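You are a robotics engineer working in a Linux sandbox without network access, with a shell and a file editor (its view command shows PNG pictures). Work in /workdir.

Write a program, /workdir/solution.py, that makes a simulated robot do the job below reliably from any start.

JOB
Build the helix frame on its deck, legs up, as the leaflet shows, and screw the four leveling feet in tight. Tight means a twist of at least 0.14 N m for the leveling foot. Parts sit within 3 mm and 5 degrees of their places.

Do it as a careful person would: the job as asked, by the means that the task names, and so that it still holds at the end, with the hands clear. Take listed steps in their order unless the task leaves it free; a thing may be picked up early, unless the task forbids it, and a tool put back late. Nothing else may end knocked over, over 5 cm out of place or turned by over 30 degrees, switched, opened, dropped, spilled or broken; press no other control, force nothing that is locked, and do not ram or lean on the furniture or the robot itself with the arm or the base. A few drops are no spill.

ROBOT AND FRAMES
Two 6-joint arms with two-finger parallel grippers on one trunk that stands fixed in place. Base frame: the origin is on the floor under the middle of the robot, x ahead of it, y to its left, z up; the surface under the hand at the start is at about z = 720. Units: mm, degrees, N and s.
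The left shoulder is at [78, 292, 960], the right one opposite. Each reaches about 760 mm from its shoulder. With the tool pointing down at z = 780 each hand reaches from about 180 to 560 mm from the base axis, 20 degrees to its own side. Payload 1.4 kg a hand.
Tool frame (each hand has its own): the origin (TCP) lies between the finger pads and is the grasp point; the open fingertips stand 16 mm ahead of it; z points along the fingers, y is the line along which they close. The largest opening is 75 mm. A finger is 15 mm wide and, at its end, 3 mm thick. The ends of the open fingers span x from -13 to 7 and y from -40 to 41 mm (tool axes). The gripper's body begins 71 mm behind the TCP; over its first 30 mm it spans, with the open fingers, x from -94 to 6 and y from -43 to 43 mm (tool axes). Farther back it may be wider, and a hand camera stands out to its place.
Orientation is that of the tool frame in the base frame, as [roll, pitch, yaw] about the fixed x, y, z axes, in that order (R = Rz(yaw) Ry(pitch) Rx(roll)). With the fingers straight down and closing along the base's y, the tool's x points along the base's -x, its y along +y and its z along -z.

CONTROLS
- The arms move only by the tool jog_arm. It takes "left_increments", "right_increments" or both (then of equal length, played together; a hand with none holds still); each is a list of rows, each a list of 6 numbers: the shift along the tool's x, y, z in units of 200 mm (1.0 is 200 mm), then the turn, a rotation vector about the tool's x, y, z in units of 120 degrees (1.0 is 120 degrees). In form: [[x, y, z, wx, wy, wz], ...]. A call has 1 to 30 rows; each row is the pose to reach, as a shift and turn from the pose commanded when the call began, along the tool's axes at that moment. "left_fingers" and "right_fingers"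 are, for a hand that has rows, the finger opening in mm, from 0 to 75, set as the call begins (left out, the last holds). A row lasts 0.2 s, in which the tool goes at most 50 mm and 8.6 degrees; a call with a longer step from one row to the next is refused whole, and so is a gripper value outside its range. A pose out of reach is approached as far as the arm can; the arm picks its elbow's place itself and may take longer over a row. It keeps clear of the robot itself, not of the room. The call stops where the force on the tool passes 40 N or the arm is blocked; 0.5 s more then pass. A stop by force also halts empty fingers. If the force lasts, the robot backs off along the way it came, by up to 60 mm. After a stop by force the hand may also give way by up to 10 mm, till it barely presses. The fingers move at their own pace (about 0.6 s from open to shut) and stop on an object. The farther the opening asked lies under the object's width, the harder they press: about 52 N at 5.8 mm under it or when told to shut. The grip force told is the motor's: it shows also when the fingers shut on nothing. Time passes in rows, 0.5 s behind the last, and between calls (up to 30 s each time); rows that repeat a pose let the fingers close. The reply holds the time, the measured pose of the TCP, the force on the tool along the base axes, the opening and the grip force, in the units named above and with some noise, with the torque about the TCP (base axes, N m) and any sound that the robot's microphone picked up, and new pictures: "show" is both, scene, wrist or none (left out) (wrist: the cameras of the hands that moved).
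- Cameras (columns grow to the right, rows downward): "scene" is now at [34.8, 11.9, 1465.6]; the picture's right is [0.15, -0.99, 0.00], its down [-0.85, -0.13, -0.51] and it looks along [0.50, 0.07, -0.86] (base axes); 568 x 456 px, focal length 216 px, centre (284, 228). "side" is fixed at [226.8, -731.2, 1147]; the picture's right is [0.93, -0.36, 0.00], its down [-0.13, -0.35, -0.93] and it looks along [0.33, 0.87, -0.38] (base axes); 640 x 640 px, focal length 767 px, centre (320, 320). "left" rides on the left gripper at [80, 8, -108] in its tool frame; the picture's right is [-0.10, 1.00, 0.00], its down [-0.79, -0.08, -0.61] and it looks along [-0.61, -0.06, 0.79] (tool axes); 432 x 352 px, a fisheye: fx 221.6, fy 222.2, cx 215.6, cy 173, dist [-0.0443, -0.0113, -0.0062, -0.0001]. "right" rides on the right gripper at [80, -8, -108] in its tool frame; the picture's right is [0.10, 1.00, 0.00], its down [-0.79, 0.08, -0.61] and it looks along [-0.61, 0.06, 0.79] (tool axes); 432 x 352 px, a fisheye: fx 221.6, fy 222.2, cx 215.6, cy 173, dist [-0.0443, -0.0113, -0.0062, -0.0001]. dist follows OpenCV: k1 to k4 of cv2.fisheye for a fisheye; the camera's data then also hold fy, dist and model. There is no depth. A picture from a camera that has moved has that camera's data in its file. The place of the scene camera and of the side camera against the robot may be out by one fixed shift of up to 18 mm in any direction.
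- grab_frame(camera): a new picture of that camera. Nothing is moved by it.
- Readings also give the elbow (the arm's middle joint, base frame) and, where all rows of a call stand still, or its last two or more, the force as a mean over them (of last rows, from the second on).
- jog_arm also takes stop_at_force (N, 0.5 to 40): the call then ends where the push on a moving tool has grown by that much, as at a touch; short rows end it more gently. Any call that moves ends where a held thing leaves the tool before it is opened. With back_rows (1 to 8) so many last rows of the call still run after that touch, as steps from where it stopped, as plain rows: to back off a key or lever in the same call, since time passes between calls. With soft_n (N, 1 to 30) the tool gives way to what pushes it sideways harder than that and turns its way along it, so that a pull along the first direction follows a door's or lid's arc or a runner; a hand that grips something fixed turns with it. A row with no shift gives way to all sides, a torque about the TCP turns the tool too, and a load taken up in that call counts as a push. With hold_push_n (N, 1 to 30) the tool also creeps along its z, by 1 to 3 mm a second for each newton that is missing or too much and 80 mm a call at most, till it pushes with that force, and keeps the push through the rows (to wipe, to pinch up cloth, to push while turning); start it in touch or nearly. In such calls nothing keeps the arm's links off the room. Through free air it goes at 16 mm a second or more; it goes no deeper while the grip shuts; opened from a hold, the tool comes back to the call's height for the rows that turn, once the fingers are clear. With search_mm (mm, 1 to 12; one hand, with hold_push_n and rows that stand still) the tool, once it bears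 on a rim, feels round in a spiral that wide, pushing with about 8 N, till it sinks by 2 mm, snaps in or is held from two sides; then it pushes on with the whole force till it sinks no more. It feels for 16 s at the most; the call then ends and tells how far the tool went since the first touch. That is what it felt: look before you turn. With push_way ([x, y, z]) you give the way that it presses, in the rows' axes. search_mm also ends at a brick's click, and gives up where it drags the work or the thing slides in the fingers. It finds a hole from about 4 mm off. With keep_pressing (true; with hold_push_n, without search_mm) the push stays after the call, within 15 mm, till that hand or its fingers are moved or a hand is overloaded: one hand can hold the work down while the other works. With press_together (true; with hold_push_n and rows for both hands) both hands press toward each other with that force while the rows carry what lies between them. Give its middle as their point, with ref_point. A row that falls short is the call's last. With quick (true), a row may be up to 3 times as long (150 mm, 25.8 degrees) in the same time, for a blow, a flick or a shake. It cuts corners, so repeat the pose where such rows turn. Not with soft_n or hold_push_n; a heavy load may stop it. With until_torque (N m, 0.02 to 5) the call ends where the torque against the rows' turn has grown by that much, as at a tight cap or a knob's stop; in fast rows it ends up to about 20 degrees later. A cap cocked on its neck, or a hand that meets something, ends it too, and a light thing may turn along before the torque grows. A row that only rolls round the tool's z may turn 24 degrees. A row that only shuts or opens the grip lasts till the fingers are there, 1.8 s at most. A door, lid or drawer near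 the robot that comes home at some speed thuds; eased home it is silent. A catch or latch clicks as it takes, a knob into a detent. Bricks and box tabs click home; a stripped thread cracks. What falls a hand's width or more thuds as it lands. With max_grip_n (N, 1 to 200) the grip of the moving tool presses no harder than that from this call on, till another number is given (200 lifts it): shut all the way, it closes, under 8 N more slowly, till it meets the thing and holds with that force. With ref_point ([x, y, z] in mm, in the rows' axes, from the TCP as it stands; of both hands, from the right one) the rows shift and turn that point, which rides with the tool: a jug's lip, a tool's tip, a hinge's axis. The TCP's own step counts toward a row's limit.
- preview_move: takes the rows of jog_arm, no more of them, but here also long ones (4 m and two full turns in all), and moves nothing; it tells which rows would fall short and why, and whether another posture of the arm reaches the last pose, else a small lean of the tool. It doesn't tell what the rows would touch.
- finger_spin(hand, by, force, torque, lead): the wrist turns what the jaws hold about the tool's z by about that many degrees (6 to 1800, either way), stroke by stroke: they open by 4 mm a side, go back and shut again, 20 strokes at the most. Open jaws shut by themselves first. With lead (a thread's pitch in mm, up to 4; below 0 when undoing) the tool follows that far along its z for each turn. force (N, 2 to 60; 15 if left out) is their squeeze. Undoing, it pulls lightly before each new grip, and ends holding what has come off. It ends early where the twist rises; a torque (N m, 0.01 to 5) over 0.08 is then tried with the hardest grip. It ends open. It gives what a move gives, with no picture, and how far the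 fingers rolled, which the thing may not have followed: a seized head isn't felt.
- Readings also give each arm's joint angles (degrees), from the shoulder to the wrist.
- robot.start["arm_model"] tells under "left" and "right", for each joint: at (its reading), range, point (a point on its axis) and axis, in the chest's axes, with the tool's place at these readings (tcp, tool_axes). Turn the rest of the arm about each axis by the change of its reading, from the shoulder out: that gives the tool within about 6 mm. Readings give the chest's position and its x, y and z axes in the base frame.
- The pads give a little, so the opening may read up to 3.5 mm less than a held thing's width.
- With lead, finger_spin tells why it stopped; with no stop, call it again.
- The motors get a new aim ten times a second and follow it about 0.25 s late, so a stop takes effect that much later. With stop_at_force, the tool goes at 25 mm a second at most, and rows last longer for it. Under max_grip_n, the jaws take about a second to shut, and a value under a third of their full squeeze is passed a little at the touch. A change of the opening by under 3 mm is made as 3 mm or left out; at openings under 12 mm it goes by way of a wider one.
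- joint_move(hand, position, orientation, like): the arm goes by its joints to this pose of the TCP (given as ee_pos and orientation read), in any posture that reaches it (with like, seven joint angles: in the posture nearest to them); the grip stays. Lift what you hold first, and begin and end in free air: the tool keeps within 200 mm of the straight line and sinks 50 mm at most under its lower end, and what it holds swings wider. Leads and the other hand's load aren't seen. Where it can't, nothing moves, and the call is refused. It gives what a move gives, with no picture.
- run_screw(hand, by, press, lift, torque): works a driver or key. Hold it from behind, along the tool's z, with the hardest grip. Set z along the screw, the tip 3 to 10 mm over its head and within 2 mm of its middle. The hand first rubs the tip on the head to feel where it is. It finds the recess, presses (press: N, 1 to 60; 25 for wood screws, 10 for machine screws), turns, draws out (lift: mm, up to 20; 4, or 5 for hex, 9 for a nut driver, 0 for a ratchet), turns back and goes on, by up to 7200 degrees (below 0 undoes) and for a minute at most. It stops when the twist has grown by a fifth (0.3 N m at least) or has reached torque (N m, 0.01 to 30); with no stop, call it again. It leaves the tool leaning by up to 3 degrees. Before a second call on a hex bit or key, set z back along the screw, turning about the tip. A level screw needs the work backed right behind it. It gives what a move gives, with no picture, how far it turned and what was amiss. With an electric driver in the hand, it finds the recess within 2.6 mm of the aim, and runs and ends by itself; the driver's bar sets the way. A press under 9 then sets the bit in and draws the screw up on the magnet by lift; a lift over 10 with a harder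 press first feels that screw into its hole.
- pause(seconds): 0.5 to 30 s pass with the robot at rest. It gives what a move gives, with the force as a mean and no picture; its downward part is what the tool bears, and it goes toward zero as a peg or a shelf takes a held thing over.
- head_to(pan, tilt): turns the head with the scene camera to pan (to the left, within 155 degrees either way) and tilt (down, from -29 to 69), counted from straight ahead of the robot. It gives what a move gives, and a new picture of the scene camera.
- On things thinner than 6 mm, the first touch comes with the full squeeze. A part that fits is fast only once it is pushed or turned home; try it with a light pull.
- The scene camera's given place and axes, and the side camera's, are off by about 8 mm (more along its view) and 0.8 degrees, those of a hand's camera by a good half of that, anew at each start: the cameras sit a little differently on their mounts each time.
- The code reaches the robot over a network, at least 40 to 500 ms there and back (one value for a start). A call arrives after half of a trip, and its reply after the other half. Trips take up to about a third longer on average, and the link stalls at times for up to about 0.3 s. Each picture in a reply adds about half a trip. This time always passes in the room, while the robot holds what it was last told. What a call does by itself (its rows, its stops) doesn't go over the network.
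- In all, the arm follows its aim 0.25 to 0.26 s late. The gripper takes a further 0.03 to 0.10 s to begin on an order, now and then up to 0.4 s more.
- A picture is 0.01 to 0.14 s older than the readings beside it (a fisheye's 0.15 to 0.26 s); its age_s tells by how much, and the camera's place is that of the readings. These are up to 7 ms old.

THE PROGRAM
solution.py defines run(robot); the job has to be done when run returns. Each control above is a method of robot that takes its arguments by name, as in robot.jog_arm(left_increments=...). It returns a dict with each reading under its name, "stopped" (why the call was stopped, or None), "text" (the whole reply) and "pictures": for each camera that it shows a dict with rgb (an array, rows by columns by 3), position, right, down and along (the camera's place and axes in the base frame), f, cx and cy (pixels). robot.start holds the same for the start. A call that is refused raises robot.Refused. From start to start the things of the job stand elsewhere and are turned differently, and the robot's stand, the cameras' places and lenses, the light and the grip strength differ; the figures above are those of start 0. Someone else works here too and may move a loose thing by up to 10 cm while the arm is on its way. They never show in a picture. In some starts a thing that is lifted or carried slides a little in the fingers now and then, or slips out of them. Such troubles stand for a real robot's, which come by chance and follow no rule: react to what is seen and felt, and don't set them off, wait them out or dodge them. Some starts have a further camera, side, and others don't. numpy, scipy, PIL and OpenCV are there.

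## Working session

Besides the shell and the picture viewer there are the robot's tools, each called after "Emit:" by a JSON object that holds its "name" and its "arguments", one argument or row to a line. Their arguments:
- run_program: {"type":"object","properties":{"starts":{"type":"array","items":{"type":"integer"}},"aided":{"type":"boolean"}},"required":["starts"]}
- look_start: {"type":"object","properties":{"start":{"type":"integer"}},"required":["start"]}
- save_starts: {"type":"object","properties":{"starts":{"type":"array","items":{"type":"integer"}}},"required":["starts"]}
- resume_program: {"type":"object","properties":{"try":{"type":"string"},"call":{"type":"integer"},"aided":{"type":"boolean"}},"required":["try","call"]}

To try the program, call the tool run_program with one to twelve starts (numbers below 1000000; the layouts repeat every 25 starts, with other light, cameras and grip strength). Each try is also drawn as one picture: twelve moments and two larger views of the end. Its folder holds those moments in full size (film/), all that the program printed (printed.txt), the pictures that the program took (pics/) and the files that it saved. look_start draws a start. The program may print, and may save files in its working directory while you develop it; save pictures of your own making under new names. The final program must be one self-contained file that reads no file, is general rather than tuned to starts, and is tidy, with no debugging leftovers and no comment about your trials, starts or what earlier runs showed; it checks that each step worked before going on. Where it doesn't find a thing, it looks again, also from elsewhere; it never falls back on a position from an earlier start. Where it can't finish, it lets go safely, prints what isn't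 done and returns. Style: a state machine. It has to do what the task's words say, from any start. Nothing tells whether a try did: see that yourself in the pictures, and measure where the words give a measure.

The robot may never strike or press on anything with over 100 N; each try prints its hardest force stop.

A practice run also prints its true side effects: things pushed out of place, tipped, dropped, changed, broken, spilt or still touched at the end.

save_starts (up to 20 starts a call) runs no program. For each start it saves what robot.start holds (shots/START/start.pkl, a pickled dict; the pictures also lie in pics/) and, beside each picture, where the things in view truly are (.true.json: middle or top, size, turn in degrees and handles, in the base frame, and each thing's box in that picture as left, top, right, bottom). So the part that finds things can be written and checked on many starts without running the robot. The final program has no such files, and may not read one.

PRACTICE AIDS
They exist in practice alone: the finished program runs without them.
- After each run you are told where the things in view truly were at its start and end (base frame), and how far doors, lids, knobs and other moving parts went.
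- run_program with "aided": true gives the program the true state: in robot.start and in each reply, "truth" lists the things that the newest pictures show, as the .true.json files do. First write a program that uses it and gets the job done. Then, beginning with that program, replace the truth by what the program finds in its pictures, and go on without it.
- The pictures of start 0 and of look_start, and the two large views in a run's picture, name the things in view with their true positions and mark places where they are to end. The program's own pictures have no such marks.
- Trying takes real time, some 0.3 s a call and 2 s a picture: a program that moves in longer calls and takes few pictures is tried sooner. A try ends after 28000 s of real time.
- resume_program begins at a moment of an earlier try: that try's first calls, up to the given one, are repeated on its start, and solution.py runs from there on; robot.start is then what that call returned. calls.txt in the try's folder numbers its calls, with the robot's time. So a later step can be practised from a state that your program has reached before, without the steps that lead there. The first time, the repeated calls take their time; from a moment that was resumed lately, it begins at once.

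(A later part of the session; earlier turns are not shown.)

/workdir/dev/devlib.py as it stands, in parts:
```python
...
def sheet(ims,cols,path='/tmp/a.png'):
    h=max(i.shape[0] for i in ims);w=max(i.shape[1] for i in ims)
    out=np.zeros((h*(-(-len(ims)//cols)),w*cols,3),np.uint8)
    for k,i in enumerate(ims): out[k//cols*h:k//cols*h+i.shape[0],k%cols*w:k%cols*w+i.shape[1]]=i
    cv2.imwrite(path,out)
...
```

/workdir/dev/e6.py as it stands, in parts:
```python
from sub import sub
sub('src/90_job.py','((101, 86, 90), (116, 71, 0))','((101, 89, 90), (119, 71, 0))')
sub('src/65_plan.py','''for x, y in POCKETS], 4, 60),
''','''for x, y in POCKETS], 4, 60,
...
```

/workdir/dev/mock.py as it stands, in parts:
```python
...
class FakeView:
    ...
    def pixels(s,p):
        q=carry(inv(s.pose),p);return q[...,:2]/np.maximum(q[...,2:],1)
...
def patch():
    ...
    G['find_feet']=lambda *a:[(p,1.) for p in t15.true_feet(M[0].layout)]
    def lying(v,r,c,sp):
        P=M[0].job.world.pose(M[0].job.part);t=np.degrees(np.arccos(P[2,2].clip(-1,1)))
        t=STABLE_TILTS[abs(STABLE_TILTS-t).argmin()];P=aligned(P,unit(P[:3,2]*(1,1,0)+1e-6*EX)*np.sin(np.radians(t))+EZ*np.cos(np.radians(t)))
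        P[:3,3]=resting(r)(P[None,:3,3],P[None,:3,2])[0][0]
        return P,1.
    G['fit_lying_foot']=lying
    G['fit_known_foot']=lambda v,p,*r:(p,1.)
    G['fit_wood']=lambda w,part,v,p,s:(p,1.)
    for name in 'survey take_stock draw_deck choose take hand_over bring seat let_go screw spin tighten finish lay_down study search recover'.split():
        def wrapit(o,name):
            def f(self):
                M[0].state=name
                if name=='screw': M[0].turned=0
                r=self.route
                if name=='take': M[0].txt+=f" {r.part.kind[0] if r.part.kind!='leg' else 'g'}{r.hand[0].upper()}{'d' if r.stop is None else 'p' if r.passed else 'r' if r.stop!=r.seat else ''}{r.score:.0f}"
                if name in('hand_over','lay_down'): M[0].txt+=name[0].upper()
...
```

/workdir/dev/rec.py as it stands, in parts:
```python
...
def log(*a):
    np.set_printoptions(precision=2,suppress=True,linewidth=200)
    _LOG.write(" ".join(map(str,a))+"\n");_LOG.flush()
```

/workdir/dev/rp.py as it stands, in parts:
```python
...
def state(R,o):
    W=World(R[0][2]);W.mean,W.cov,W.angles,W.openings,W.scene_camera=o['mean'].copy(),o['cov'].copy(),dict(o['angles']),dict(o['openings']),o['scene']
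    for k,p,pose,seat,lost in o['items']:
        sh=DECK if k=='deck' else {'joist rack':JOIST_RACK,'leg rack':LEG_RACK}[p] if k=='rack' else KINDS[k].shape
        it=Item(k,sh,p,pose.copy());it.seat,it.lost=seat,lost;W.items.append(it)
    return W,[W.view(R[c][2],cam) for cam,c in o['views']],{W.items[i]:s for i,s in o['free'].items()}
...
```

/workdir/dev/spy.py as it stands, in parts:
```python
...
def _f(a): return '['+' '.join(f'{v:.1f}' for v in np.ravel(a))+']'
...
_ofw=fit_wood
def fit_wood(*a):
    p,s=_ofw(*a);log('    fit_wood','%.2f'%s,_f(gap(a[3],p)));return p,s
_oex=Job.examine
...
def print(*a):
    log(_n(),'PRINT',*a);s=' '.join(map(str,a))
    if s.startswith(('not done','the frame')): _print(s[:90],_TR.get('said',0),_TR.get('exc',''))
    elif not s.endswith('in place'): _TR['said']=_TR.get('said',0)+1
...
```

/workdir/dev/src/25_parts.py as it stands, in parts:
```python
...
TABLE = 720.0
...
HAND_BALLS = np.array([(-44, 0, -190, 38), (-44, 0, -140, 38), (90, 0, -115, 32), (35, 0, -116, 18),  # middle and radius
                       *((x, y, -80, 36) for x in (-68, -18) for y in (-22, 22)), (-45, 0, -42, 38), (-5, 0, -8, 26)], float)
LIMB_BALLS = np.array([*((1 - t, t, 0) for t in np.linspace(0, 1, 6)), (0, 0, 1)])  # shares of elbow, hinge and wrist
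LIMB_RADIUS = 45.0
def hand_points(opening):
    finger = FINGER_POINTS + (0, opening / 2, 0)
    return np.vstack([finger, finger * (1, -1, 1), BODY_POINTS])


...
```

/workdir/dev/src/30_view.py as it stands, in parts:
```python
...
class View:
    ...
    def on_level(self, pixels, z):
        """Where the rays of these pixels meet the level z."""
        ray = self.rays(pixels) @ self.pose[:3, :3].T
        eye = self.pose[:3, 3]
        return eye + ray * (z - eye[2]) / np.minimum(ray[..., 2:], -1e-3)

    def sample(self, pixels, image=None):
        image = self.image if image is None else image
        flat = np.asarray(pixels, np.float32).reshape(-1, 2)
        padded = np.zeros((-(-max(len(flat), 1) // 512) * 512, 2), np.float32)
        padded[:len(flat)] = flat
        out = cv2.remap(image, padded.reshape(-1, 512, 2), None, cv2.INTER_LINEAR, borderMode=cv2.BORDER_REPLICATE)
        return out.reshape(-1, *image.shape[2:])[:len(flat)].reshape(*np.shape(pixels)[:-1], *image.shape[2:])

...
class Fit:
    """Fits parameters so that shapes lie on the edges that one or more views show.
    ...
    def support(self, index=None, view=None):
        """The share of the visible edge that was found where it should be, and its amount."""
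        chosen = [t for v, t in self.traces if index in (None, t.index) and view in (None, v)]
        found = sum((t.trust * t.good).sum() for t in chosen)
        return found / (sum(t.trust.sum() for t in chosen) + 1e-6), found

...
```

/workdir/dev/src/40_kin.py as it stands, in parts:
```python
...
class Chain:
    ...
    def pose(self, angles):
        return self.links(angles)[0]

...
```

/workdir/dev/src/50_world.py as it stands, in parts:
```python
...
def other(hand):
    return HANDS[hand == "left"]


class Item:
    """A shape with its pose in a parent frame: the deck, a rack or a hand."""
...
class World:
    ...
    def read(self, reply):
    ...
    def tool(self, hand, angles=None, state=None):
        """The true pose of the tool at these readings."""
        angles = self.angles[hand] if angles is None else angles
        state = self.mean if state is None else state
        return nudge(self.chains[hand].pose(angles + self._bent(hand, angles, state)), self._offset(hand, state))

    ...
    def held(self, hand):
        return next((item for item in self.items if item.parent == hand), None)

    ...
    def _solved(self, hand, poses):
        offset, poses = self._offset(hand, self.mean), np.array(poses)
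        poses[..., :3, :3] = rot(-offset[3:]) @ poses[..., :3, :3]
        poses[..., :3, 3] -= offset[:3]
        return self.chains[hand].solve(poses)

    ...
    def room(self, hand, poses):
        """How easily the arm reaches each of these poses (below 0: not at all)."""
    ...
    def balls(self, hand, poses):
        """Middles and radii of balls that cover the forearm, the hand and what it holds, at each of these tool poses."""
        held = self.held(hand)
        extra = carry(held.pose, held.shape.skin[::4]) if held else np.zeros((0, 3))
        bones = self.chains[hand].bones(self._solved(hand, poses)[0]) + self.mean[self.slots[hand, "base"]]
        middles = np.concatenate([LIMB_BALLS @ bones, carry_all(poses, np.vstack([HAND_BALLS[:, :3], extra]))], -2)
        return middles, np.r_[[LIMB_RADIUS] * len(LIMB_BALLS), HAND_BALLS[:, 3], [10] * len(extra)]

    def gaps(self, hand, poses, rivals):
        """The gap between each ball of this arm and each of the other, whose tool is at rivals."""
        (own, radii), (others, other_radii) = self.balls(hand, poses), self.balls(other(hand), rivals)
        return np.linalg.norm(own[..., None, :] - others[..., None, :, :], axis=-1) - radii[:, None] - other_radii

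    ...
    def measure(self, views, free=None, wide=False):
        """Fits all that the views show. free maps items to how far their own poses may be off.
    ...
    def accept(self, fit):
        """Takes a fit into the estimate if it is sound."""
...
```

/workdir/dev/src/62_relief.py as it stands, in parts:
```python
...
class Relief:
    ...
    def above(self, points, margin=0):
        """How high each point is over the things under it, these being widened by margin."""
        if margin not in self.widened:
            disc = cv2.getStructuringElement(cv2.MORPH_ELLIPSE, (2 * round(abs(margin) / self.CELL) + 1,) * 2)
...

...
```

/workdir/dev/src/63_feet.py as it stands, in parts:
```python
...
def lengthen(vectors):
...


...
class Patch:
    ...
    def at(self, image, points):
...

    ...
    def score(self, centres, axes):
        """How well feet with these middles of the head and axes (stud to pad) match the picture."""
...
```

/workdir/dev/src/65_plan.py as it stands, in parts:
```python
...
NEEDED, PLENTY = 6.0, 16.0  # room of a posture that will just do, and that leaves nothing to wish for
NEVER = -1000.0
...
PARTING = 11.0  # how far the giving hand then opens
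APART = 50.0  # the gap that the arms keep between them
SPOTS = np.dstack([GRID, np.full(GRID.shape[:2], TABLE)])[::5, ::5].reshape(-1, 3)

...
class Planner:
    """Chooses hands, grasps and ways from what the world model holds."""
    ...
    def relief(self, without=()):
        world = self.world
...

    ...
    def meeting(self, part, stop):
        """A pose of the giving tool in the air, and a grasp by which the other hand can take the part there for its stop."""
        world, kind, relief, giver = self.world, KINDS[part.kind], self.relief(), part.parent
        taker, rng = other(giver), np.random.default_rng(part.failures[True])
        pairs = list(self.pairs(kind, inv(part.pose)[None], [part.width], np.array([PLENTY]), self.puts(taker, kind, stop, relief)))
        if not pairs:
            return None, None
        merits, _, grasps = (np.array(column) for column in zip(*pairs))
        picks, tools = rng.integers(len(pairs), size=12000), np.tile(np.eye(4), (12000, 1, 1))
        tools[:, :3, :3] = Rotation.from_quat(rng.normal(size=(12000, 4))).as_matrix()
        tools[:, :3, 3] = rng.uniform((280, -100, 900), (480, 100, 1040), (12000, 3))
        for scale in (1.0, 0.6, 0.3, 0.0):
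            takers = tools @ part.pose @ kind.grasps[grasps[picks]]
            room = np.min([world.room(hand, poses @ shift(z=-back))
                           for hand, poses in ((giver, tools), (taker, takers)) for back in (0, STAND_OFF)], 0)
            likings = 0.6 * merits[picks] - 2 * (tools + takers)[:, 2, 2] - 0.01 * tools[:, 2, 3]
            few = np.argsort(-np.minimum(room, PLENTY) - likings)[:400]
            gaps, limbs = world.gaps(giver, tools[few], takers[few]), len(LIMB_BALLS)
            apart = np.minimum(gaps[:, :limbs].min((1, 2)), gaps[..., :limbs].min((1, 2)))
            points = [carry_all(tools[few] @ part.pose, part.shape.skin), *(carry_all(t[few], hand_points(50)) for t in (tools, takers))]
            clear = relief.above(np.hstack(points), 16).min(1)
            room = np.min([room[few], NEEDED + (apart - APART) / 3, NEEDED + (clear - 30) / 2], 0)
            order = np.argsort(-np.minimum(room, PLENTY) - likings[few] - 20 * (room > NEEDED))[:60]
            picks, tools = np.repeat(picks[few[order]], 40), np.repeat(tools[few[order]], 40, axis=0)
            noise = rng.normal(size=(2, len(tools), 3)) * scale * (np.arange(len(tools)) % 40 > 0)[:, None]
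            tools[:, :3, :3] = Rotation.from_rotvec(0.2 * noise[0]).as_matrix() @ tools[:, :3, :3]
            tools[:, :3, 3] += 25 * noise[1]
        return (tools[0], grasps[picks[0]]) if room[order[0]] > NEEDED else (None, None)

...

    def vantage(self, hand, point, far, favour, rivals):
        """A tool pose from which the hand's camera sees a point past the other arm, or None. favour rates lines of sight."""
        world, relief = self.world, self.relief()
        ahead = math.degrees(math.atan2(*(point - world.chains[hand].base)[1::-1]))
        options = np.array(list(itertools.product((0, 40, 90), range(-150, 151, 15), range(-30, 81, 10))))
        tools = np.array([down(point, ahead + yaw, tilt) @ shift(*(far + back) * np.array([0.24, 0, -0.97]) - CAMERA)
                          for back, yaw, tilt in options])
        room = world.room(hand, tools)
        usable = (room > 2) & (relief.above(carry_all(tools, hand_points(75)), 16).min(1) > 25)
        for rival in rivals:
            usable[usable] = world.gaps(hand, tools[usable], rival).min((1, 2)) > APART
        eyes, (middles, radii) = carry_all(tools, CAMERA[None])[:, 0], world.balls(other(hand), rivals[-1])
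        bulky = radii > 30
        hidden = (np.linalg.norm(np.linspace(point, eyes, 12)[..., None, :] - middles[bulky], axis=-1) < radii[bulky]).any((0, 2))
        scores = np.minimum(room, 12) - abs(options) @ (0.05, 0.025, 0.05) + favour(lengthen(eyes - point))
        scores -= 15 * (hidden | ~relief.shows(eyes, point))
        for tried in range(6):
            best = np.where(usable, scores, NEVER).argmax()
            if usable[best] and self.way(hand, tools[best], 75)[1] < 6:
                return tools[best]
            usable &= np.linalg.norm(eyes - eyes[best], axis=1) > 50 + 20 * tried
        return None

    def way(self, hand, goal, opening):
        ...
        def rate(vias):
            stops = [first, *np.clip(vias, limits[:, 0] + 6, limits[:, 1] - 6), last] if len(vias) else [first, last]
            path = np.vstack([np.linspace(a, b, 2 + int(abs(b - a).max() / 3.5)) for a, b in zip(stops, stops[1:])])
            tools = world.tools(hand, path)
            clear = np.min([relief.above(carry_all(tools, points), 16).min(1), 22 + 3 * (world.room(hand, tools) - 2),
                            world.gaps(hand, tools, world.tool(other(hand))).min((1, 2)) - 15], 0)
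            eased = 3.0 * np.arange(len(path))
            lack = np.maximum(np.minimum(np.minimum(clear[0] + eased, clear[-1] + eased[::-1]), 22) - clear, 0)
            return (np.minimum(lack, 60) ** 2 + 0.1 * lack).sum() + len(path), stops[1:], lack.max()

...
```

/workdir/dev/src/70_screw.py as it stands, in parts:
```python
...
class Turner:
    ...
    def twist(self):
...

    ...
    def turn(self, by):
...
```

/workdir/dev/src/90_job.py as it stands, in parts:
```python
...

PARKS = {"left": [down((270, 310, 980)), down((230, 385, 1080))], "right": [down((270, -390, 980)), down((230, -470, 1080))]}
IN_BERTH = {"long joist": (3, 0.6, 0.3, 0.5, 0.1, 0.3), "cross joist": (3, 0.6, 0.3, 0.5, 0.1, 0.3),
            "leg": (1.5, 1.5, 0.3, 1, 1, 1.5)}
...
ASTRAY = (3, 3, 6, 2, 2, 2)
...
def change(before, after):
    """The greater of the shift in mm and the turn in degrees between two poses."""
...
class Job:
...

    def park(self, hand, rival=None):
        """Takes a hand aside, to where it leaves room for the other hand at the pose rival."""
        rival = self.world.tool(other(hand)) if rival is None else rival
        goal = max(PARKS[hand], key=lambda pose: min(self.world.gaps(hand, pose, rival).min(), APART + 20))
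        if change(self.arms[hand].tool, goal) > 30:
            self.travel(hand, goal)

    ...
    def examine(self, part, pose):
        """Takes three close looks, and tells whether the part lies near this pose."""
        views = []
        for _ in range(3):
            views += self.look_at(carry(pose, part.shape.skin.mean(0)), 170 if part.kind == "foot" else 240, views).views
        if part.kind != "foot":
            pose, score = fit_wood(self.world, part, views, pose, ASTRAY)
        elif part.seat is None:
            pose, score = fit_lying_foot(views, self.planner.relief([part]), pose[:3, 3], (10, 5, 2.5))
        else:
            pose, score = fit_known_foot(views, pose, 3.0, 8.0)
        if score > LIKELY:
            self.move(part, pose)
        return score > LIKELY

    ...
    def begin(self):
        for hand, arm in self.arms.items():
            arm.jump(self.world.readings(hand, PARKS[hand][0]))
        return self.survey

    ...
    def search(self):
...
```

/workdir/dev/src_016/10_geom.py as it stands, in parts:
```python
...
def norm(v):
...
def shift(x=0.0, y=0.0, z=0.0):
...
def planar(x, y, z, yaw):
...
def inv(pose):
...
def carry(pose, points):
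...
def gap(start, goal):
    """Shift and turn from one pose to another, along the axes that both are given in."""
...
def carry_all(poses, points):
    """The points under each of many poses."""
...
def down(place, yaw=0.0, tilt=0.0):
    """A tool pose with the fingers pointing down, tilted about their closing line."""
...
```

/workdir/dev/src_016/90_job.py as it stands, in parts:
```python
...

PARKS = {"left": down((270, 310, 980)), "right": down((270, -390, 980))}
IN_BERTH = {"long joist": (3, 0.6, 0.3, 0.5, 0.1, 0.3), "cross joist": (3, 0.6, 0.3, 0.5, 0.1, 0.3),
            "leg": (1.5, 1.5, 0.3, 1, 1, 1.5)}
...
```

```bash
cd /workdir/dev; cat > sub.py <<'EOF'
def sub(f,a,b,n=1):
    f='/workdir/dev/'+f;s=open(f).read();assert s.count(a)>=1,(f,a);open(f,'w').write(s.replace(a,b,n))
def cut(f,a,b,new):
    f='/workdir/dev/'+f;s=open(f).read();i=s.index(a);j=s.index(b,i);open(f,'w').write(s[:i]+new+s[j:])
EOF
python3 - <<'EOF'
from sub import *
sub('src/25_parts.py',''' for y in (-22, 22)), (-45, 0, -42, 38), (-5, 0, -8, 26)], float)
''',''' for y in (-22, 22))], float)
FINGER_BALLS = np.array([(-5, 2, -2, 20), (-20, 8, -38, 28), (-70, 8, -52, 26)], float)
''')
cut('src/50_world.py','''        held = self.held(hand)
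        extra''','''    def gaps(''','''        held = self.held(hand)
        finger = FINGER_BALLS + (0, (held.width if held else 75) / 2, 0, 0)
        load = [(*point, 10) for point in carry(held.pose, held.shape.skin[::4])] if held else []
        balls = np.vstack([HAND_BALLS, finger, finger * (1, -1, 1, 1), *load])
        bones = self.chains[hand].bones(self._solved(hand, poses)[0]) + self.mean[self.slots[hand, "base"]]
        middles = np.concatenate([LIMB_BALLS @ bones, carry_all(poses, balls[:, :3])], -2)
        return middles, np.r_[[LIMB_RADIUS] * len(LIMB_BALLS), balls[:, 3]]

''')
sub('src/65_plan.py','''    def vantage(self''','''    def haven(self, hand, rivals):
        """A pose near its park at which a hand leaves room for the other one at each of the poses rivals."""
        world, side = self.world, np.sign(PARKS[hand][1, 3])
        moves = np.array(list(itertools.product((0, -60, 60), (0, 70, 140), (0, 70, 140), (0, 20, 40), (0, 40, 80))))
        tools = np.array([down(PARKS[hand][:3, 3] + (x, side * y, z), side * yaw, tilt) for x, y, z, tilt, yaw in moves])
        usable = (world.room(hand, tools) > NEEDED) & (self.relief().above(carry_all(tools, hand_points(75)), 16).min(1) > 25)
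        gaps = np.min([world.gaps(hand, tools, rival).min((1, 2)) for rival in rivals], 0)
        return tools[np.where(usable, np.minimum(gaps, APART + 20) - 0.03 * abs(moves).sum(1), NEVER).argmax()]

    def vantage(self''')
sub('src/65_plan.py','''SPOTS = np''','''PARKS = {"left": down((270, 310, 980)), "right": down((270, -390, 980))}
SPOTS = np''')
cut('src/90_job.py','PARKS = {','IN_BERTH','')
cut('src/90_job.py','    def park(self','        if change(self.arms[hand].tool, goal) > 30','''    def park(self, hand, *rivals):
        """Takes a hand aside, to where it leaves room for the other hand, also at the poses rivals."""
        goal = self.planner.haven(hand, [self.world.tool(other(hand)), *rivals])
''')
sub('src/90_job.py','PARKS[hand][0]','PARKS[hand]')
sub('src/65_plan.py','APART = 50.0','APART = 40.0')
sub('src/65_plan.py','.min((1, 2)) - 15], 0)','.min((1, 2)) - 8], 0)')
sub('src/65_plan.py','NEEDED + (apart - APART) / 3','NEEDED + (apart - APART - 5) / 3')
EOF
(V=1 python3 mock.py $(seq 0 12) > /tmp/m1.txt 2>&1 &  V=1 python3 mock.py $(seq 13 24) > /tmp/m2.txt 2>&1; wait); cat /tmp/m1.txt /tmp/m2.txt | sed -E "s/\[\('[a-z_]+', [0-9]+\).*\)\] //" | cut -c1-300
```

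```text
0 t=1396 calls=647 pics=352 cpu=18 lL16 lL16 lL16 cL14 cL14 cL15 gRr7 gL16 gR13 gR15 gR16 fL12 fR14 fR16 fR16 {} []
1 t=1499 calls=697 pics=372 cpu=20 lL6 lL14 lL16 cLr3 cR12 cL13 cL14 gR13 gR15 gR10 gR16 fRp1H fRp4H fR14 fR15! {} []
2 t=1338 calls=626 pics=333 cpu=17 lR14 lL16 lL16 cL5 cL15 cL16! gR13 gR16 gR16 gR16 fR9 fR16 fR16! fR16 {} []
3 t=1432 calls=665 pics=360 cpu=16 lR10 lL14 lL15 cLr6 cR15 cL13 cL15 gR8 gR13 gR16 gR16 fR10 fR12 fR16 fR16 {} []
4 t=1461 calls=665 pics=360 cpu=21 lL13 lL14 lL16 cLr6 cR16 cL15 cL16 gR13 gR16 gR16 gR16 fRp4H fRp4H fR11 fR16 {} []
5 t=1428 calls=654 pics=352 cpu=19 lL16 lL16 lL16 cL14 cL15 cL15 gRr7 gL16 gR13 gR15 gR16 fRp4H! fR10 fR15 fR16 {} []
6 t=1336 calls=619 pics=337 cpu=17 lL16 lL16 lL16 cL12 cL16 cL16 gR10 gR16 gR16 gR16 fR14 fR16 fR16 fR16! {} []
7 t=1415 calls=659 pics=364 cpu=19 lL15 lL16 lL16 cLr6 cR16 cL15 cL15 gR13 gR16 gR16 gR16 fR14 fR14 fR16 fRd-19L fR14 {} []
8 t=1457 calls=661 pics=354 cpu=22 lL14! lR15 lL16 cLr6 cR16 cL14 cL16 gR15 gR16 gR16 gR16 fRp4H fRp4H fR13 fR16 {} []
9 t=1405 calls=655 pics=345 cpu=18 lR14 lL15 lL16 cL12 cL14 cL15! gR13 gR16 gR16 gR16 fRp2H fR16 fR16! fR16 {} []
10 t=1428 calls=666 pics=359 cpu=20 lR14 lL14 lL16 cL12 cL14 cL14! gR13 gR16 gR16 gR16 fRp4H fR14 fR14 fRd-19L fR14 {} []
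11 t=1392 calls=644 pics=352 cpu=16 lL14 lL14 lL16 cLr6 cR16 cL14 cL16 gR15 gR16 gR16 gR16 fR14 fR14 fR16 fR16 {} []
12 t=1336 calls=620 pics=337 cpu=14 lL16 lL16 lL16 cL10 cL15 cL15 gR10 gR13 gR16 gR16 fR14 fR16! fR16 fR16 {} []
13 t=1410 calls=660 pics=355 cpu=18 lL12 lL16 lL16 cL10 cL13 cL15 gR10 gR16 gR16 gR16 fRp4H fR12 fR14 fR16 {} []
14 t=1370 calls=630 pics=343 cpu=18 lL15 lL16 lL16 cL11 cL16 cL16 gR10 gR15 gR16 gR16 fR7 fR15 fR16 fR16 {} []
15 t=1473 calls=696 pics=375 cpu=17 lL14 lL16 lL16 cLr3 cR12 cL14 cL15 gRr4 gL13 gR15 gR16 gR16 fR5 fR11 fR16 fR16! {} []
16 t=1372 calls=628 pics=335 cpu=17 lL16 lL16 lL16 cL12 cL16 cL16 gR10 gR15! gR16 gR16 fRp3H fR12 fR14 fR16! {} []
17 t=1472 calls=666 pics=360 cpu=21 lL15 lL16 lL16 cLr6 cR16 cL15 cL15 gR10 gR13 gR16 gR16 fRp4H fRp4H fR14 fR14 {} []
18 t=1354 calls=624 pics=337 cpu=17 lL16 lL16 lL16 cL14 cL16 cL16 gR10 gR15! gR16 gR16 fR14 fL14 fR14 fR16 {} []
19 t=1418 calls=653 pics=358 cpu=19 lL14 lL15 lL16 cLr6 cR16 cL15 cL16 gR13 gR15 gR16 gR16 fR10 fR16 fR16! fRd-19L fR16 {} []
20 t=1458 calls=681 pics=365 cpu=16 lLr-4 lR6 lL14 lL16 cLr6 cR15 cL13 cL14 gR13 gR15 gR10 gR16 fR12 fR13 fR15! fR16! {} []
21 t=1416 calls=665 pics=360 cpu=18 lR15 lL15 lL16 cLr4 cR14 cL14 cL14 gR13 gR16 gR16 gR16 fRp2H fR16 fR16 fR16 {} []
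22 t=1490 calls=676 pics=363 cpu=22 lR14 lL15 lL16 cLr6 cR16 cLr6 cR16 cL15 gR13 gR15 gR16 gR16 fRp2H fRp4H fR12! fR16 {} []
23 t=1392 calls=636 pics=341 cpu=19 lL12 lL16 lL16 cL15 cL16 cL16 gR9 gR13! gR16 gR16 fRp4H fR13 fR14 fR14 {} []
24 t=1442 calls=659 pics=361 cpu=17 lL12 lL14 lL16 cLr6 cR16 cLr6 cR16 cL16 gR13 gR15 gR16 gR16 fR14 fR16 fR16 fR16 {} []
```

```bash
cd /workdir/runs; grep -E "PRINT|  ! " 016_start52/log.txt | grep -v "in place" | head -8 | cut -c1-260; grep -n "slipped" */log.txt | cut -c1-120; grep -c "has slid" 016*/log.txt; cat ../dev/tf.py; cat ../dev/exp20.py | head -30
```

```text
18 PRINT the fingers missed the long joist
27   ! jog_arm stopped in row 5 (right hand): the held thing left the tool; the commanded pose is now the measured one ['stopped in row 5 (right hand): the held thing left the tool; the commanded pose is now the measured one']
27 PRINT the long joist has slipped out of the fingers
73 PRINT no long joist can be taken
83 PRINT no long joist can be taken
93 PRINT no long joist can be taken
103 PRINT no long joist can be taken
113 PRINT no long joist can be taken
016_start52/log.txt:42:27 PRINT the long joist has slipped out of the fingers
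016_start55/log.txt:131:92 PRINT the long joist has slipped out of the fingers
016_start51/log.txt:0
016_start52/log.txt:0
016_start53/log.txt:1
016_start54/log.txt:0
016_start55/log.txt:3
016_start57/log.txt:0
016_start58/log.txt:1
016_start60/log.txt:1
016_start67/log.txt:1
016_start70/log.txt:0
016_start72/log.txt:1
016_start75/log.txt:0
"""python3 tf.py RUN first last : true feet over calls"""
from rp import *
R=records(rundir(sys.argv[1] if '_' in sys.argv[1] else '016_start'+sys.argv[1]));a,b=int(sys.argv[2]),int(sys.argv[3]);last=[]
name=sys.argv[4] if len(sys.argv)>4 else 'leveling foot'
known=[]
for n in range(a,min(b+1,len(R))):
    tr=R[n][2].get('truth')
    if not tr or not R[n][2].get('pictures'): continue
    for t in tr:
        if t['name']==name:
            k=(tuple(np.round(t['centre']).astype(int)),t['tilt'],round(t['yaw']))
            if not any(norm(np.subtract(k[0],q[0]))<2 and abs(k[1]-q[1])<3 for q in known): known.append(k);print(n,R[n][0],*[int(v) for v in k[0]],'tilt',k[1],'yaw',k[2])
def run(robot):
    J=Job(Recorder2(robot));W=J.world;J.begin()
    J.planner.fences=[corners(box((-100,145),span(0,820),(TABLE,865))),corners(box((100,900),span(0,1200),(TABLE,840)))];W.items=[]
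    foot=Item('foot',FOOT,'table',np.eye(4))
    for tg,tt,yaw in ((0,0,0),(0,30,0),(0,30,180),(0,0,90)):
        given=down((0,0,-HEAD/2-7),0,180+tg)@shift(1,0,-13);gotten=turn(z=yaw)@head_grasp(0,tt)
        place=J.planner.meeting(foot,'right',given,gotten)
        if place is None: log('no meeting',tg,tt,yaw);continue
        log('case',tg,tt,yaw,_f(place[:3,3]),_f((place@given)[:3,:3].T),_f((place@gotten)[:3,:3].T))
        J.travel('right',place@given,8);J.travel('left',place@gotten@shift(z=-55),46)
        for back in (55,30,15,0):
            t=_TR['clock'];g=place@gotten@shift(z=-back);J.arms['left'].settle(g,show=back in(30,0))
            log(_n(),back,'dt %.1f'%(_TR['clock']-t),_f(gap(J.arms['left'].tool,g)),_f(gap(J.arms['right'].tool,place@given)))
        J.view('right');J.view('scene')
        J.arms['left'].slide(place@gotten@shift(z=-60));J.park('left');J.park('right')
    _print('done')
```

View /workdir/runs/016_start52/film.png

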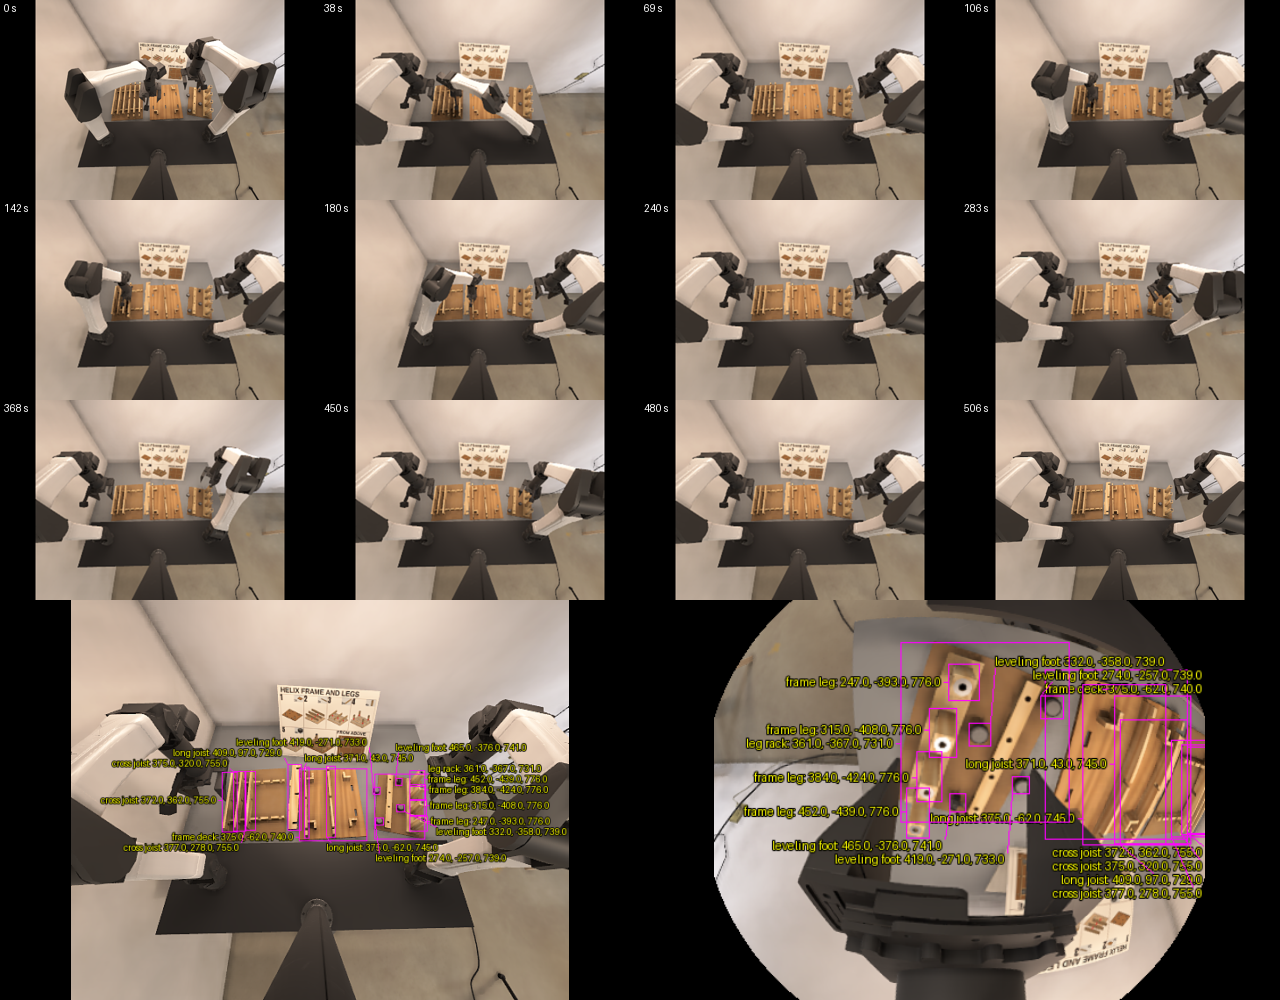

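```bash
cd /workdir/runs; grep -E "PRINT|  ! " 016_start55/log.txt | head -14 | cut -c1-200; sed -n 118,131p 016_start55/log.txt | cut -c1-220; for s in 53 58 60 67 72; do grep -B2 "has slid" 016_start$s/log.txt | cut -c1-220; done; cd ../dev; python3 tf.py 55 80 110 "long joist"
```

```text
35 PRINT long joist 1 is in place
48 PRINT long joist 2 is in place
63 PRINT the long joist isn't home
69 PRINT the long joist has slid in the fingers
80 PRINT the long joist isn't home
86 PRINT the long joist has slid in the fingers
88 PRINT the long joist has slid in the fingers
92   ! jog_arm stopped in row 3 (left hand): the held thing left the tool; the commanded pose is now the measured one ['stopped in row 3 (left hand): the held thing left the tool; the commanded pose i
92 PRINT the long joist has slipped out of the fingers
106 PRINT no long joist can be taken
116 PRINT no long joist can be taken
126 PRINT no long joist can be taken
136 PRINT no long joist can be taken
146 PRINT no long joist can be taken
83   clasp True 8.3 err [-0.6 0.0 -0.2 0.0 0.2 -0.3]
84 == bring t=261 
86 look l + W ok 0.82/435 inn [-0.9 0.3 -0.0 0.0 -0.1 -0.1] | long joist 0.51/62 d[-6.5 0.1 -3.3 0.0 -3.1 -0.1] T est-true [-0.5 2.2 27.3] z783 tilt 11/2 vs [45]
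86 PRINT the long joist has slid in the fingers
86 == bring t=262 
88 look l + W ok 0.84/455 inn [0.7 -0.7 -0.1 -0.1 0.0 0.2] | long joist 0.53/62 d[-5.8 -0.0 -4.3 0.0 0.7 0.0] T est-true [-0.8 6.9 23.2] z788 tilt 12/1 vs [52]
88 PRINT the long joist has slid in the fingers
88 == bring t=265 
90 look l +  ok 0.83/448 inn [0.1 -0.0 0.0 -0.0 -0.1 0.0] | long joist 0.53/61 d[-0.0 -0.1 -0.4 -0.0 0.3 -0.0] T est-true [0.2 7.5 22.3] z792 tilt 12/0 vs [64]
90 == seat t=268 
91 look l   ok 0.85/415 inn [0.1 -0.3 -0.7 -0.0 0.0 0.0] | long joist 0.53/30 d[0.0 0.1 -0.3 0.0 -0.2 -0.1] T est-true [-0.0 9.9 19.7] z766 tilt 7/0
91   misfit [-0.1 3.8 40.0 -0.1 4.4 40.3] F [-0.8 1.3 -1.9]
92   ! jog_arm stopped in row 3 (left hand): the held thing left the tool; the commanded pose is now the measured one ['stopped in row 3 (left hand): the held thing left the tool; the commanded pose is now the measured o
92 PRINT the long joist has slipped out of the fingers
    fit_foot 1 1.06 [-0.0 -0.0 1.0 342.5 -1.1 878.3]
538   foot moved [1.9 -2.5 -5.7 1.7 -0.6 0.0] T est-true [2.2 -2.5 -6.7] z879 tilt 1/2
538 PRINT the foot has slid in the fingers
69 == bring t=194 
71 look l + W ok 0.91/442 inn [0.1 -0.3 -0.1 -0.2 0.1 0.1] | long joist 0.98/65 d[-0.2 0.2 -6.6 -0.0 1.0 -0.2] T est-true [-0.3 0.5 4.5] z803 tilt 1/1 vs [49]
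71 PRINT the long joist has slid in the fingers
68 == bring t=229 
70 look r + W ok 0.87/685 inn [0.0 -0.2 -0.2 -0.0 -0.1 -0.0] | long joist 0.52/51 d[-0.4 0.1 -6.7 -0.0 1.0 -0.1] T est-true [1.1 0.9 -0.1] z806 tilt 1/1 vs [21]
70 PRINT the long joist has slid in the fingers
72 == bring t=212 
74 look l + W ok 0.89/448 inn [-0.6 -0.5 -1.5 0.1 -0.2 0.2] | long joist 0.89/81 d[-0.8 0.1 -6.4 -0.0 0.7 -0.2] T est-true [0.0 -0.0 1.6] z806 tilt 1/1 vs [68]
74 PRINT the long joist has slid in the fingers
74 == bring t=245 
76 look r + W ok 0.90/403 inn [-0.3 -0.7 -0.5 0.2 -0.3 -0.0] | long joist 0.95/79 d[0.5 0.1 -7.0 -0.0 0.3 0.0] T est-true [0.5 0.5 1.3] z808 tilt 1/1 vs [54]
76 PRINT the long joist has slid in the fingers
80 jog_arm 325 86 745 tilt 0 yaw -90
80 jog_arm 430 85 745 tilt 0 yaw -91
80 jog_arm 535 84 745 tilt 0 yaw -90
85 jog_arm 326 87 783 tilt 11 yaw -91
87 jog_arm 327 84 788 tilt 12 yaw -90
89 jog_arm 326 78 792 tilt 12 yaw -91
91 jog_arm 321 75 766 tilt 7 yaw -91
96 grab_frame 322 77 752 tilt 0 yaw -90
```

```bash
cd /workdir/dev; cat > src/64_wood.py <<'EOF'
# ---------------------------------------------------------------- finding a stray joist or leg

def fit_wood(world, part, views, pose, sigma):
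    """The pose near the given one at which a joist or leg best fits these views, and its score."""
    eyes = [inv(view.pose) for view in views]
    others = [(item.shape, world.pose(item)) for item in world.items if item is not part and not item.lost]

    def layout(x):
        return [[(part.shape, eye @ pose @ twist(x), 1.0), *((shape, eye @ place, 0.0) for shape, place in others)] for eye in eyes]

    fit = Fit(views, layout, sigma).search(reach=16)
    share, amount = fit.support()
    return pose @ twist(fit.x), 1.5 * share * min(1.0, amount / 60)


def stray_wood(world, views):
    """For each view, a picture of the odds for pale wood where none is known to be. The known wood tells its colours."""
    blocks = [carry(world.pose(item), block) for item in world.items if not item.lost and item.kind != "foot"
              for block in item.shape.blocks if np.ptp(block[:, 2]) > 10 or item.kind == "long joist"]
    counts, found = collections.defaultdict(lambda: np.zeros((2, 48, 48), np.float32)), []
    for view in views:
        known = np.zeros(view.open.shape, np.uint8)
        for block in blocks:
            for piece in np.linspace(block[:4], block[4:], 9)[np.arange(8)[:, None] + (0, 1)]:
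                if (carry(inv(view.pose), piece)[..., 2] > 0).all():
                    cv2.fillConvexPoly(known, cv2.convexHull(np.rint(view.pixels(piece.reshape(-1, 3))).astype(np.int32)), 1)
        logs = np.log(view.image + 6)
        hues = tuple(np.clip(scale * (logs[..., 0] - logs[..., k]) + 12, 0, 47).astype(int) for k, scale in ((1, 60), (2, 30)))
        on_table = view.on_level(np.moveaxis(np.indices(known.shape)[::-1], 0, -1), TABLE)
        bare = view.open & ~ndimage.binary_dilation(known, iterations=2) & (np.linalg.norm(on_table - view.pose[:3, 3], axis=-1) < 500)
        for count, mask in zip(counts[view.camera], (view.open & ndimage.binary_erosion(known, iterations=2), bare)):
            np.add.at(count, (hues[0][mask], hues[1][mask]), 1)
        found.append((view.camera, hues, bare))
    odds = {}
    for camera, count in counts.items():
        wood, rest = (cv2.GaussianBlur(c, (0, 0), 0.8) / (c.sum() + 1) for c in count)
        odds[camera] = (wood - rest - 2e-4) / (wood + rest + 2e-4)
    return [odds[camera][hues] * bare for camera, hues, bare in found]


def find_wood(world, part, views, relief, centre, radius):
    return []
EOF
python3 - <<'EOF'
from sub import *
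sub('rp.py',"it=Item(k,sh,p,pose.copy());it.seat,it.lost=seat,lost","it=Item(k,sh,p,pose.copy(),lost);it.seat=seat")
EOF
cat > w1.py <<'EOF'
from rp import *
R,O=load('016_start52')
O=[o for o in O if 28<o['n']<75 and o['views'][0][0]!='scene']
print([(o['n'],o['views'][0][0][0]) for o in O])
W,_,_=state(R,O[0]);print([(i.kind,i.parent,i.lost) for i in W.items if i.lost])
V=[]
for o in O[:6]:
    W,v,_=state(R,o);W.accept(W.measure(v,None,True));V+=v[:1]
    if o is O[2]: W0=W
E=stray_wood(W0,V[:4])
sheet([v.rgb[...,::-1] for v in V[:4]]+[cv2.cvtColor((e*127+128).astype(np.uint8),cv2.COLOR_GRAY2BGR) for e in E],4)
EOF
python3 w1.py
```

```text
[(34, 'l'), (35, 'l'), (37, 'r'), (38, 'r'), (39, 'r'), (40, 'r'), (41, 'r'), (43, 'l'), (43, 'l'), (44, 'l'), (48, 'l'), (48, 'l'), (49, 'l'), (52, 'l'), (55, 'l'), (55, 'l'), (56, 'l'), (56, 'l'), (57, 'l'), (61, 'l'), (61, 'l'), (62, 'l'), (64, 'l'), (67, 'l'), (70, 'l'), (73, 'l'), (73, 'l')]
[('long joist', 'deck', True)]
```

View /tmp/a.png

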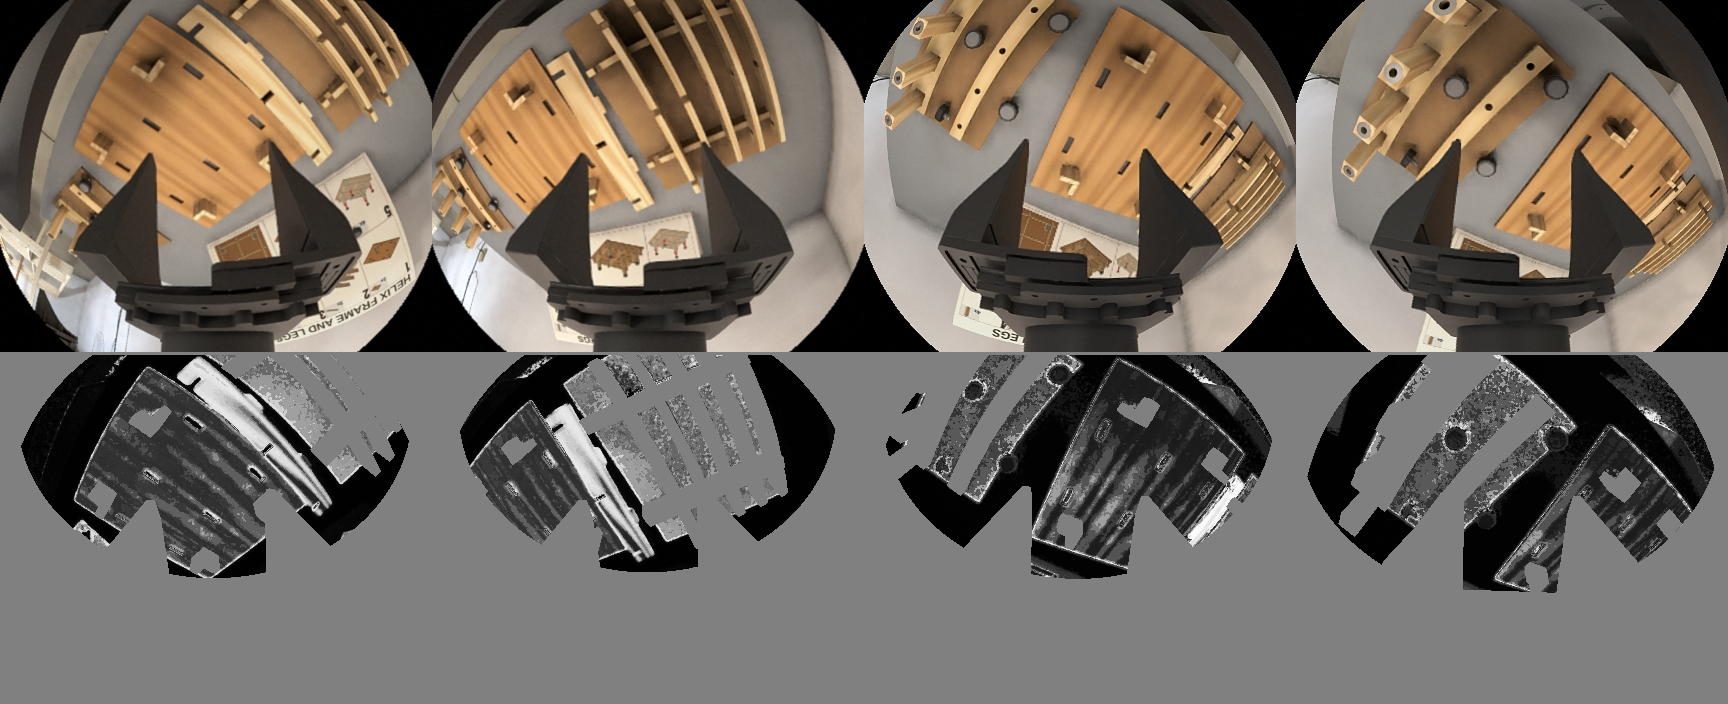

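```bash
cd /workdir/dev; python3 - <<'EOF'
from sub import *
cut('src/64_wood.py','def fit_wood','def stray_wood','''def fit_wood(world, part, views, pose, sigma):
    """The pose near the given one at which a joist or leg best fits these views, its score and the weight of evidence."""
    eyes = [inv(view.pose) for view in views]
    others = [(item.shape, world.pose(item)) for item in world.items if item is not part and not item.lost]
    middle = shift(*part.shape.boxes[0].mean(0))

    def place(x):
        return pose @ middle @ twist(x) @ inv(middle)

    def layout(x):
        return [[(part.shape, eye @ place(x), 1.0), *((shape, eye @ at, 0.0) for shape, at in others)] for eye in eyes]

    fit = Fit(views, layout, sigma).search(reach=16, seeds=2)
    share, amount = fit.support()
    return place(fit.x), 1.5 * share * min(1.0, amount / 60), amount * share ** 2


''')
s=open('src/64_wood.py').read()
s=s[:s.index('def stray_wood')]+'''def stray_wood(world, views):
    """For each view, a picture of the odds for pale wood where none is known to be. The known wood tells its colours."""
    blocks = [carry(world.pose(item), block) for item in world.items if not item.lost and item.kind != "foot"
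              for block in item.shape.blocks if np.ptp(block[:, 2]) > 10 or item.kind == "long joist"]
    pieces = [piece.reshape(-1, 3) for block in blocks for piece in itertools.starmap(
        np.append, itertools.pairwise(np.linspace(block[:4], block[4:], 9)))]
    counts, found = collections.defaultdict(lambda: np.zeros((2, 32, 32, 16))), []
    for view in views:
        known = np.zeros(view.open.shape, np.uint8)
        for piece in pieces:
            if (carry(inv(view.pose), piece)[:, 2] > 0).all():
                cv2.fillConvexPoly(known, cv2.convexHull(np.rint(view.pixels(piece)).astype(np.int32)), 1)
        red, green, blue = np.log(view.image + 6).transpose(2, 0, 1)
        tones = np.clip([50 * (red - green) + 6, 22 * (red - blue) + 4, 6 * green - 18], 0, [[[31]], [[31]], [[15]]]).astype(int)
        spots = view.on_level(np.indices(known.shape)[::-1].transpose(1, 2, 0), TABLE)
        bare = view.open & ~ndimage.binary_dilation(known, iterations=2) & (np.linalg.norm(spots - view.pose[:3, 3], axis=-1) < 520)
        for count, mask in zip(counts[view.camera], (view.open & ndimage.binary_erosion(known, iterations=2), bare)):
            np.add.at(count, tuple(tones[:, mask]), 1 / 2000)
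        found.append((view.camera, tuple(tones), bare))
    odds = {}
    for camera, count in counts.items():
        wood, rest = (ndimage.gaussian_filter(c, 0.7) / (c.sum() + 1e-3) for c in count)
        odds[camera] = (wood - rest - 5e-5) / (wood + rest + 5e-5)
    return [(odds[camera][tones] * bare).astype(np.float32) for camera, tones, bare in found]


def find_wood(world, part, views, relief, centre, radius):
    """Poses and scores, best first, of a joist or leg that covers pale wood where none is known to be, near a point."""
    odds, rng, (low, high) = stray_wood(world, views), np.random.default_rng(0), part.shape.boxes[0]
    size = high - low
    axes, ends = np.eye(4), np.eye(4)[np.argsort(-size)[0]]
    body = np.stack(np.meshgrid(*[np.linspace(-0.42, 0.42, 1 + int(n ** 0.5 / 2)) * n for n in size]), -1).reshape(-1, 3)

    def evidence(points):
        return [view.sample(view.pixels(points), image) for view, image in zip(views, odds)]

    def rate(poses):
        points = carry_all(poses, body)
        areas = [abs(lengthen(view.pose[:3, 3] - poses[:, :3, 3])[:, None] @ poses[:, :3, :3])[:, 0] @ (1 / size) for view in views]
        gaps = relief.above(points, -4)
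        return (np.mean(evidence(points), -1) * areas).sum(0) * size.min() - 0.03 * (gaps.min(1) - 8).clip(0) + 0.03 * gaps.clip(None, 0).mean(1)

    spots = np.r_[centre[:2], TABLE] + rng.uniform((-radius, -radius, 4), (radius, radius, 80), (60000, 3))
    spots = spots[np.argsort(-np.sum(evidence(spots), 0) + 0.01 * abs(relief.above(spots) - 10))[:600]]
    level = np.eye(4) if size[0] > size[2] else turn(y=90)
    flip = turn(x=180)
    found = []
    for lie in (level, turn(x=90) @ level if size[0] > size[2] else np.eye(4)):
        poses = np.array([planar(*spot, yaw) @ lie for spot in spots for yaw in rng.uniform(0, 180, 6)])
        for scale, kept in ((1.0, 60), (1.0, 40), (0.6, 30), (0.4, 20), (0.25, 20), (0, 1)):
            poses = np.repeat(poses[np.argsort(-rate(poses))[:kept]], 30, axis=0)
            noise = rng.normal(size=(len(poses), 2, 3)) * scale * (np.arange(len(poses)) % 30 > 0)[:, None, None]
            poses[:, :3, 3] += (poses[:, :3, :3] @ (noise[:, 0] * (4 + size / 12))[..., None])[..., 0]
            poses[:, :3, :3] = poses[:, :3, :3] @ Rotation.from_rotvec(noise[:, 1] * (0.06 + 0.2 * (size == size.max()))).as_matrix()
        found += [fit_wood(world, part, views, poses[0] @ side @ shift(*-(low + high) / 2), (5, 5, 5, 3 + 9 * (size[0] > size[2]), 3, 3 + 9 * (size[0] < size[2])))
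                  for side in (np.eye(4), flip)]
    return [entry[:2] for entry in sorted(found, key=lambda entry: -entry[2])]
'''
open('src/64_wood.py','w').write(s)
sub('src/90_job.py',"pose, score = fit_wood(self.world, part, views, pose, ASTRAY)","pose, score, _ = fit_wood(self.world, part, views, pose, ASTRAY)")
sub('mock.py',"lambda w,part,v,p,s:(p,1.)","lambda w,part,v,p,s:(p,1.,1.)")
sub('spy.py',"p,s=_ofw(*a);log('    fit_wood','%.2f'%s,_f(gap(a[3],p)));return p,s","p,s,e=_ofw(*a);log('    fit_wood','%.2f %.0f'%(s,e),_f(gap(a[3],p)),_f(p[:3].T));return p,s,e")
EOF
cat >> w1.py <<'EOF'
import time
part=[i for i in W0.items if i.lost][0];part.shape=part.shape.whole
P=Planner(W0);t=time.time()
for p,s in find_wood(W0,part,V[:4],P.relief(),np.array([400,150,800.]),190): print('%.2f'%s,carry(p,(0,0,-23.5)),p[:3,0],p[:3,2])
print(time.time()-t)
print([t for t in R[35][2]['truth'] if 'long' in t['name']])
EOF
python3 w1.py | cut -c1-700
```

```text
[(34, 'l'), (35, 'l'), (37, 'r'), (38, 'r'), (39, 'r'), (40, 'r'), (41, 'r'), (43, 'l'), (43, 'l'), (44, 'l'), (48, 'l'), (48, 'l'), (49, 'l'), (52, 'l'), (55, 'l'), (55, 'l'), (56, 'l'), (56, 'l'), (57, 'l'), (61, 'l'), (61, 'l'), (62, 'l'), (64, 'l'), (67, 'l'), (70, 'l'), (73, 'l'), (73, 'l')]
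[('long joist', 'deck', True)]
0.96 [414.39  98.87 732.67] [ 1.   -0.03  0.01] [-0.03 -0.91  0.42]
0.96 [409.07  91.55 733.44] [-1.    0.03 -0.03] [ 0.03  0.98 -0.2 ]
0.95 [409.1   91.55 733.44] [ 1.   -0.03  0.03] [ 0.03  0.98 -0.2 ]
0.78 [389.46  99.58 732.05] [-1.    0.03 -0.01] [-0.03 -0.9   0.43]
1.2489609718322754
[{'name': 'long joist', 'centre': [379.0, 236.0, 751.0], 'size': [320.0, 9.0, 47.0], 'yaw': 3.0, 'tilt': 0, 'foot_top_z': [728.0, 775.0]}, {'name': 'long joist', 'centre': [382.0, 195.0, 751.0], 'size': [320.0, 9.0, 47.0], 'yaw': 3.0, 'tilt': 0, 'foot_top_z': [728.0, 775.0]}, {'name': 'long joist', 'centre': [409.0, 97.0, 729.0], 'size': [320.0, 9.0, 47.0], 'yaw': -1.0, 'tilt': 80, 'foot_top_z': [719.0, 740.0]}]
```

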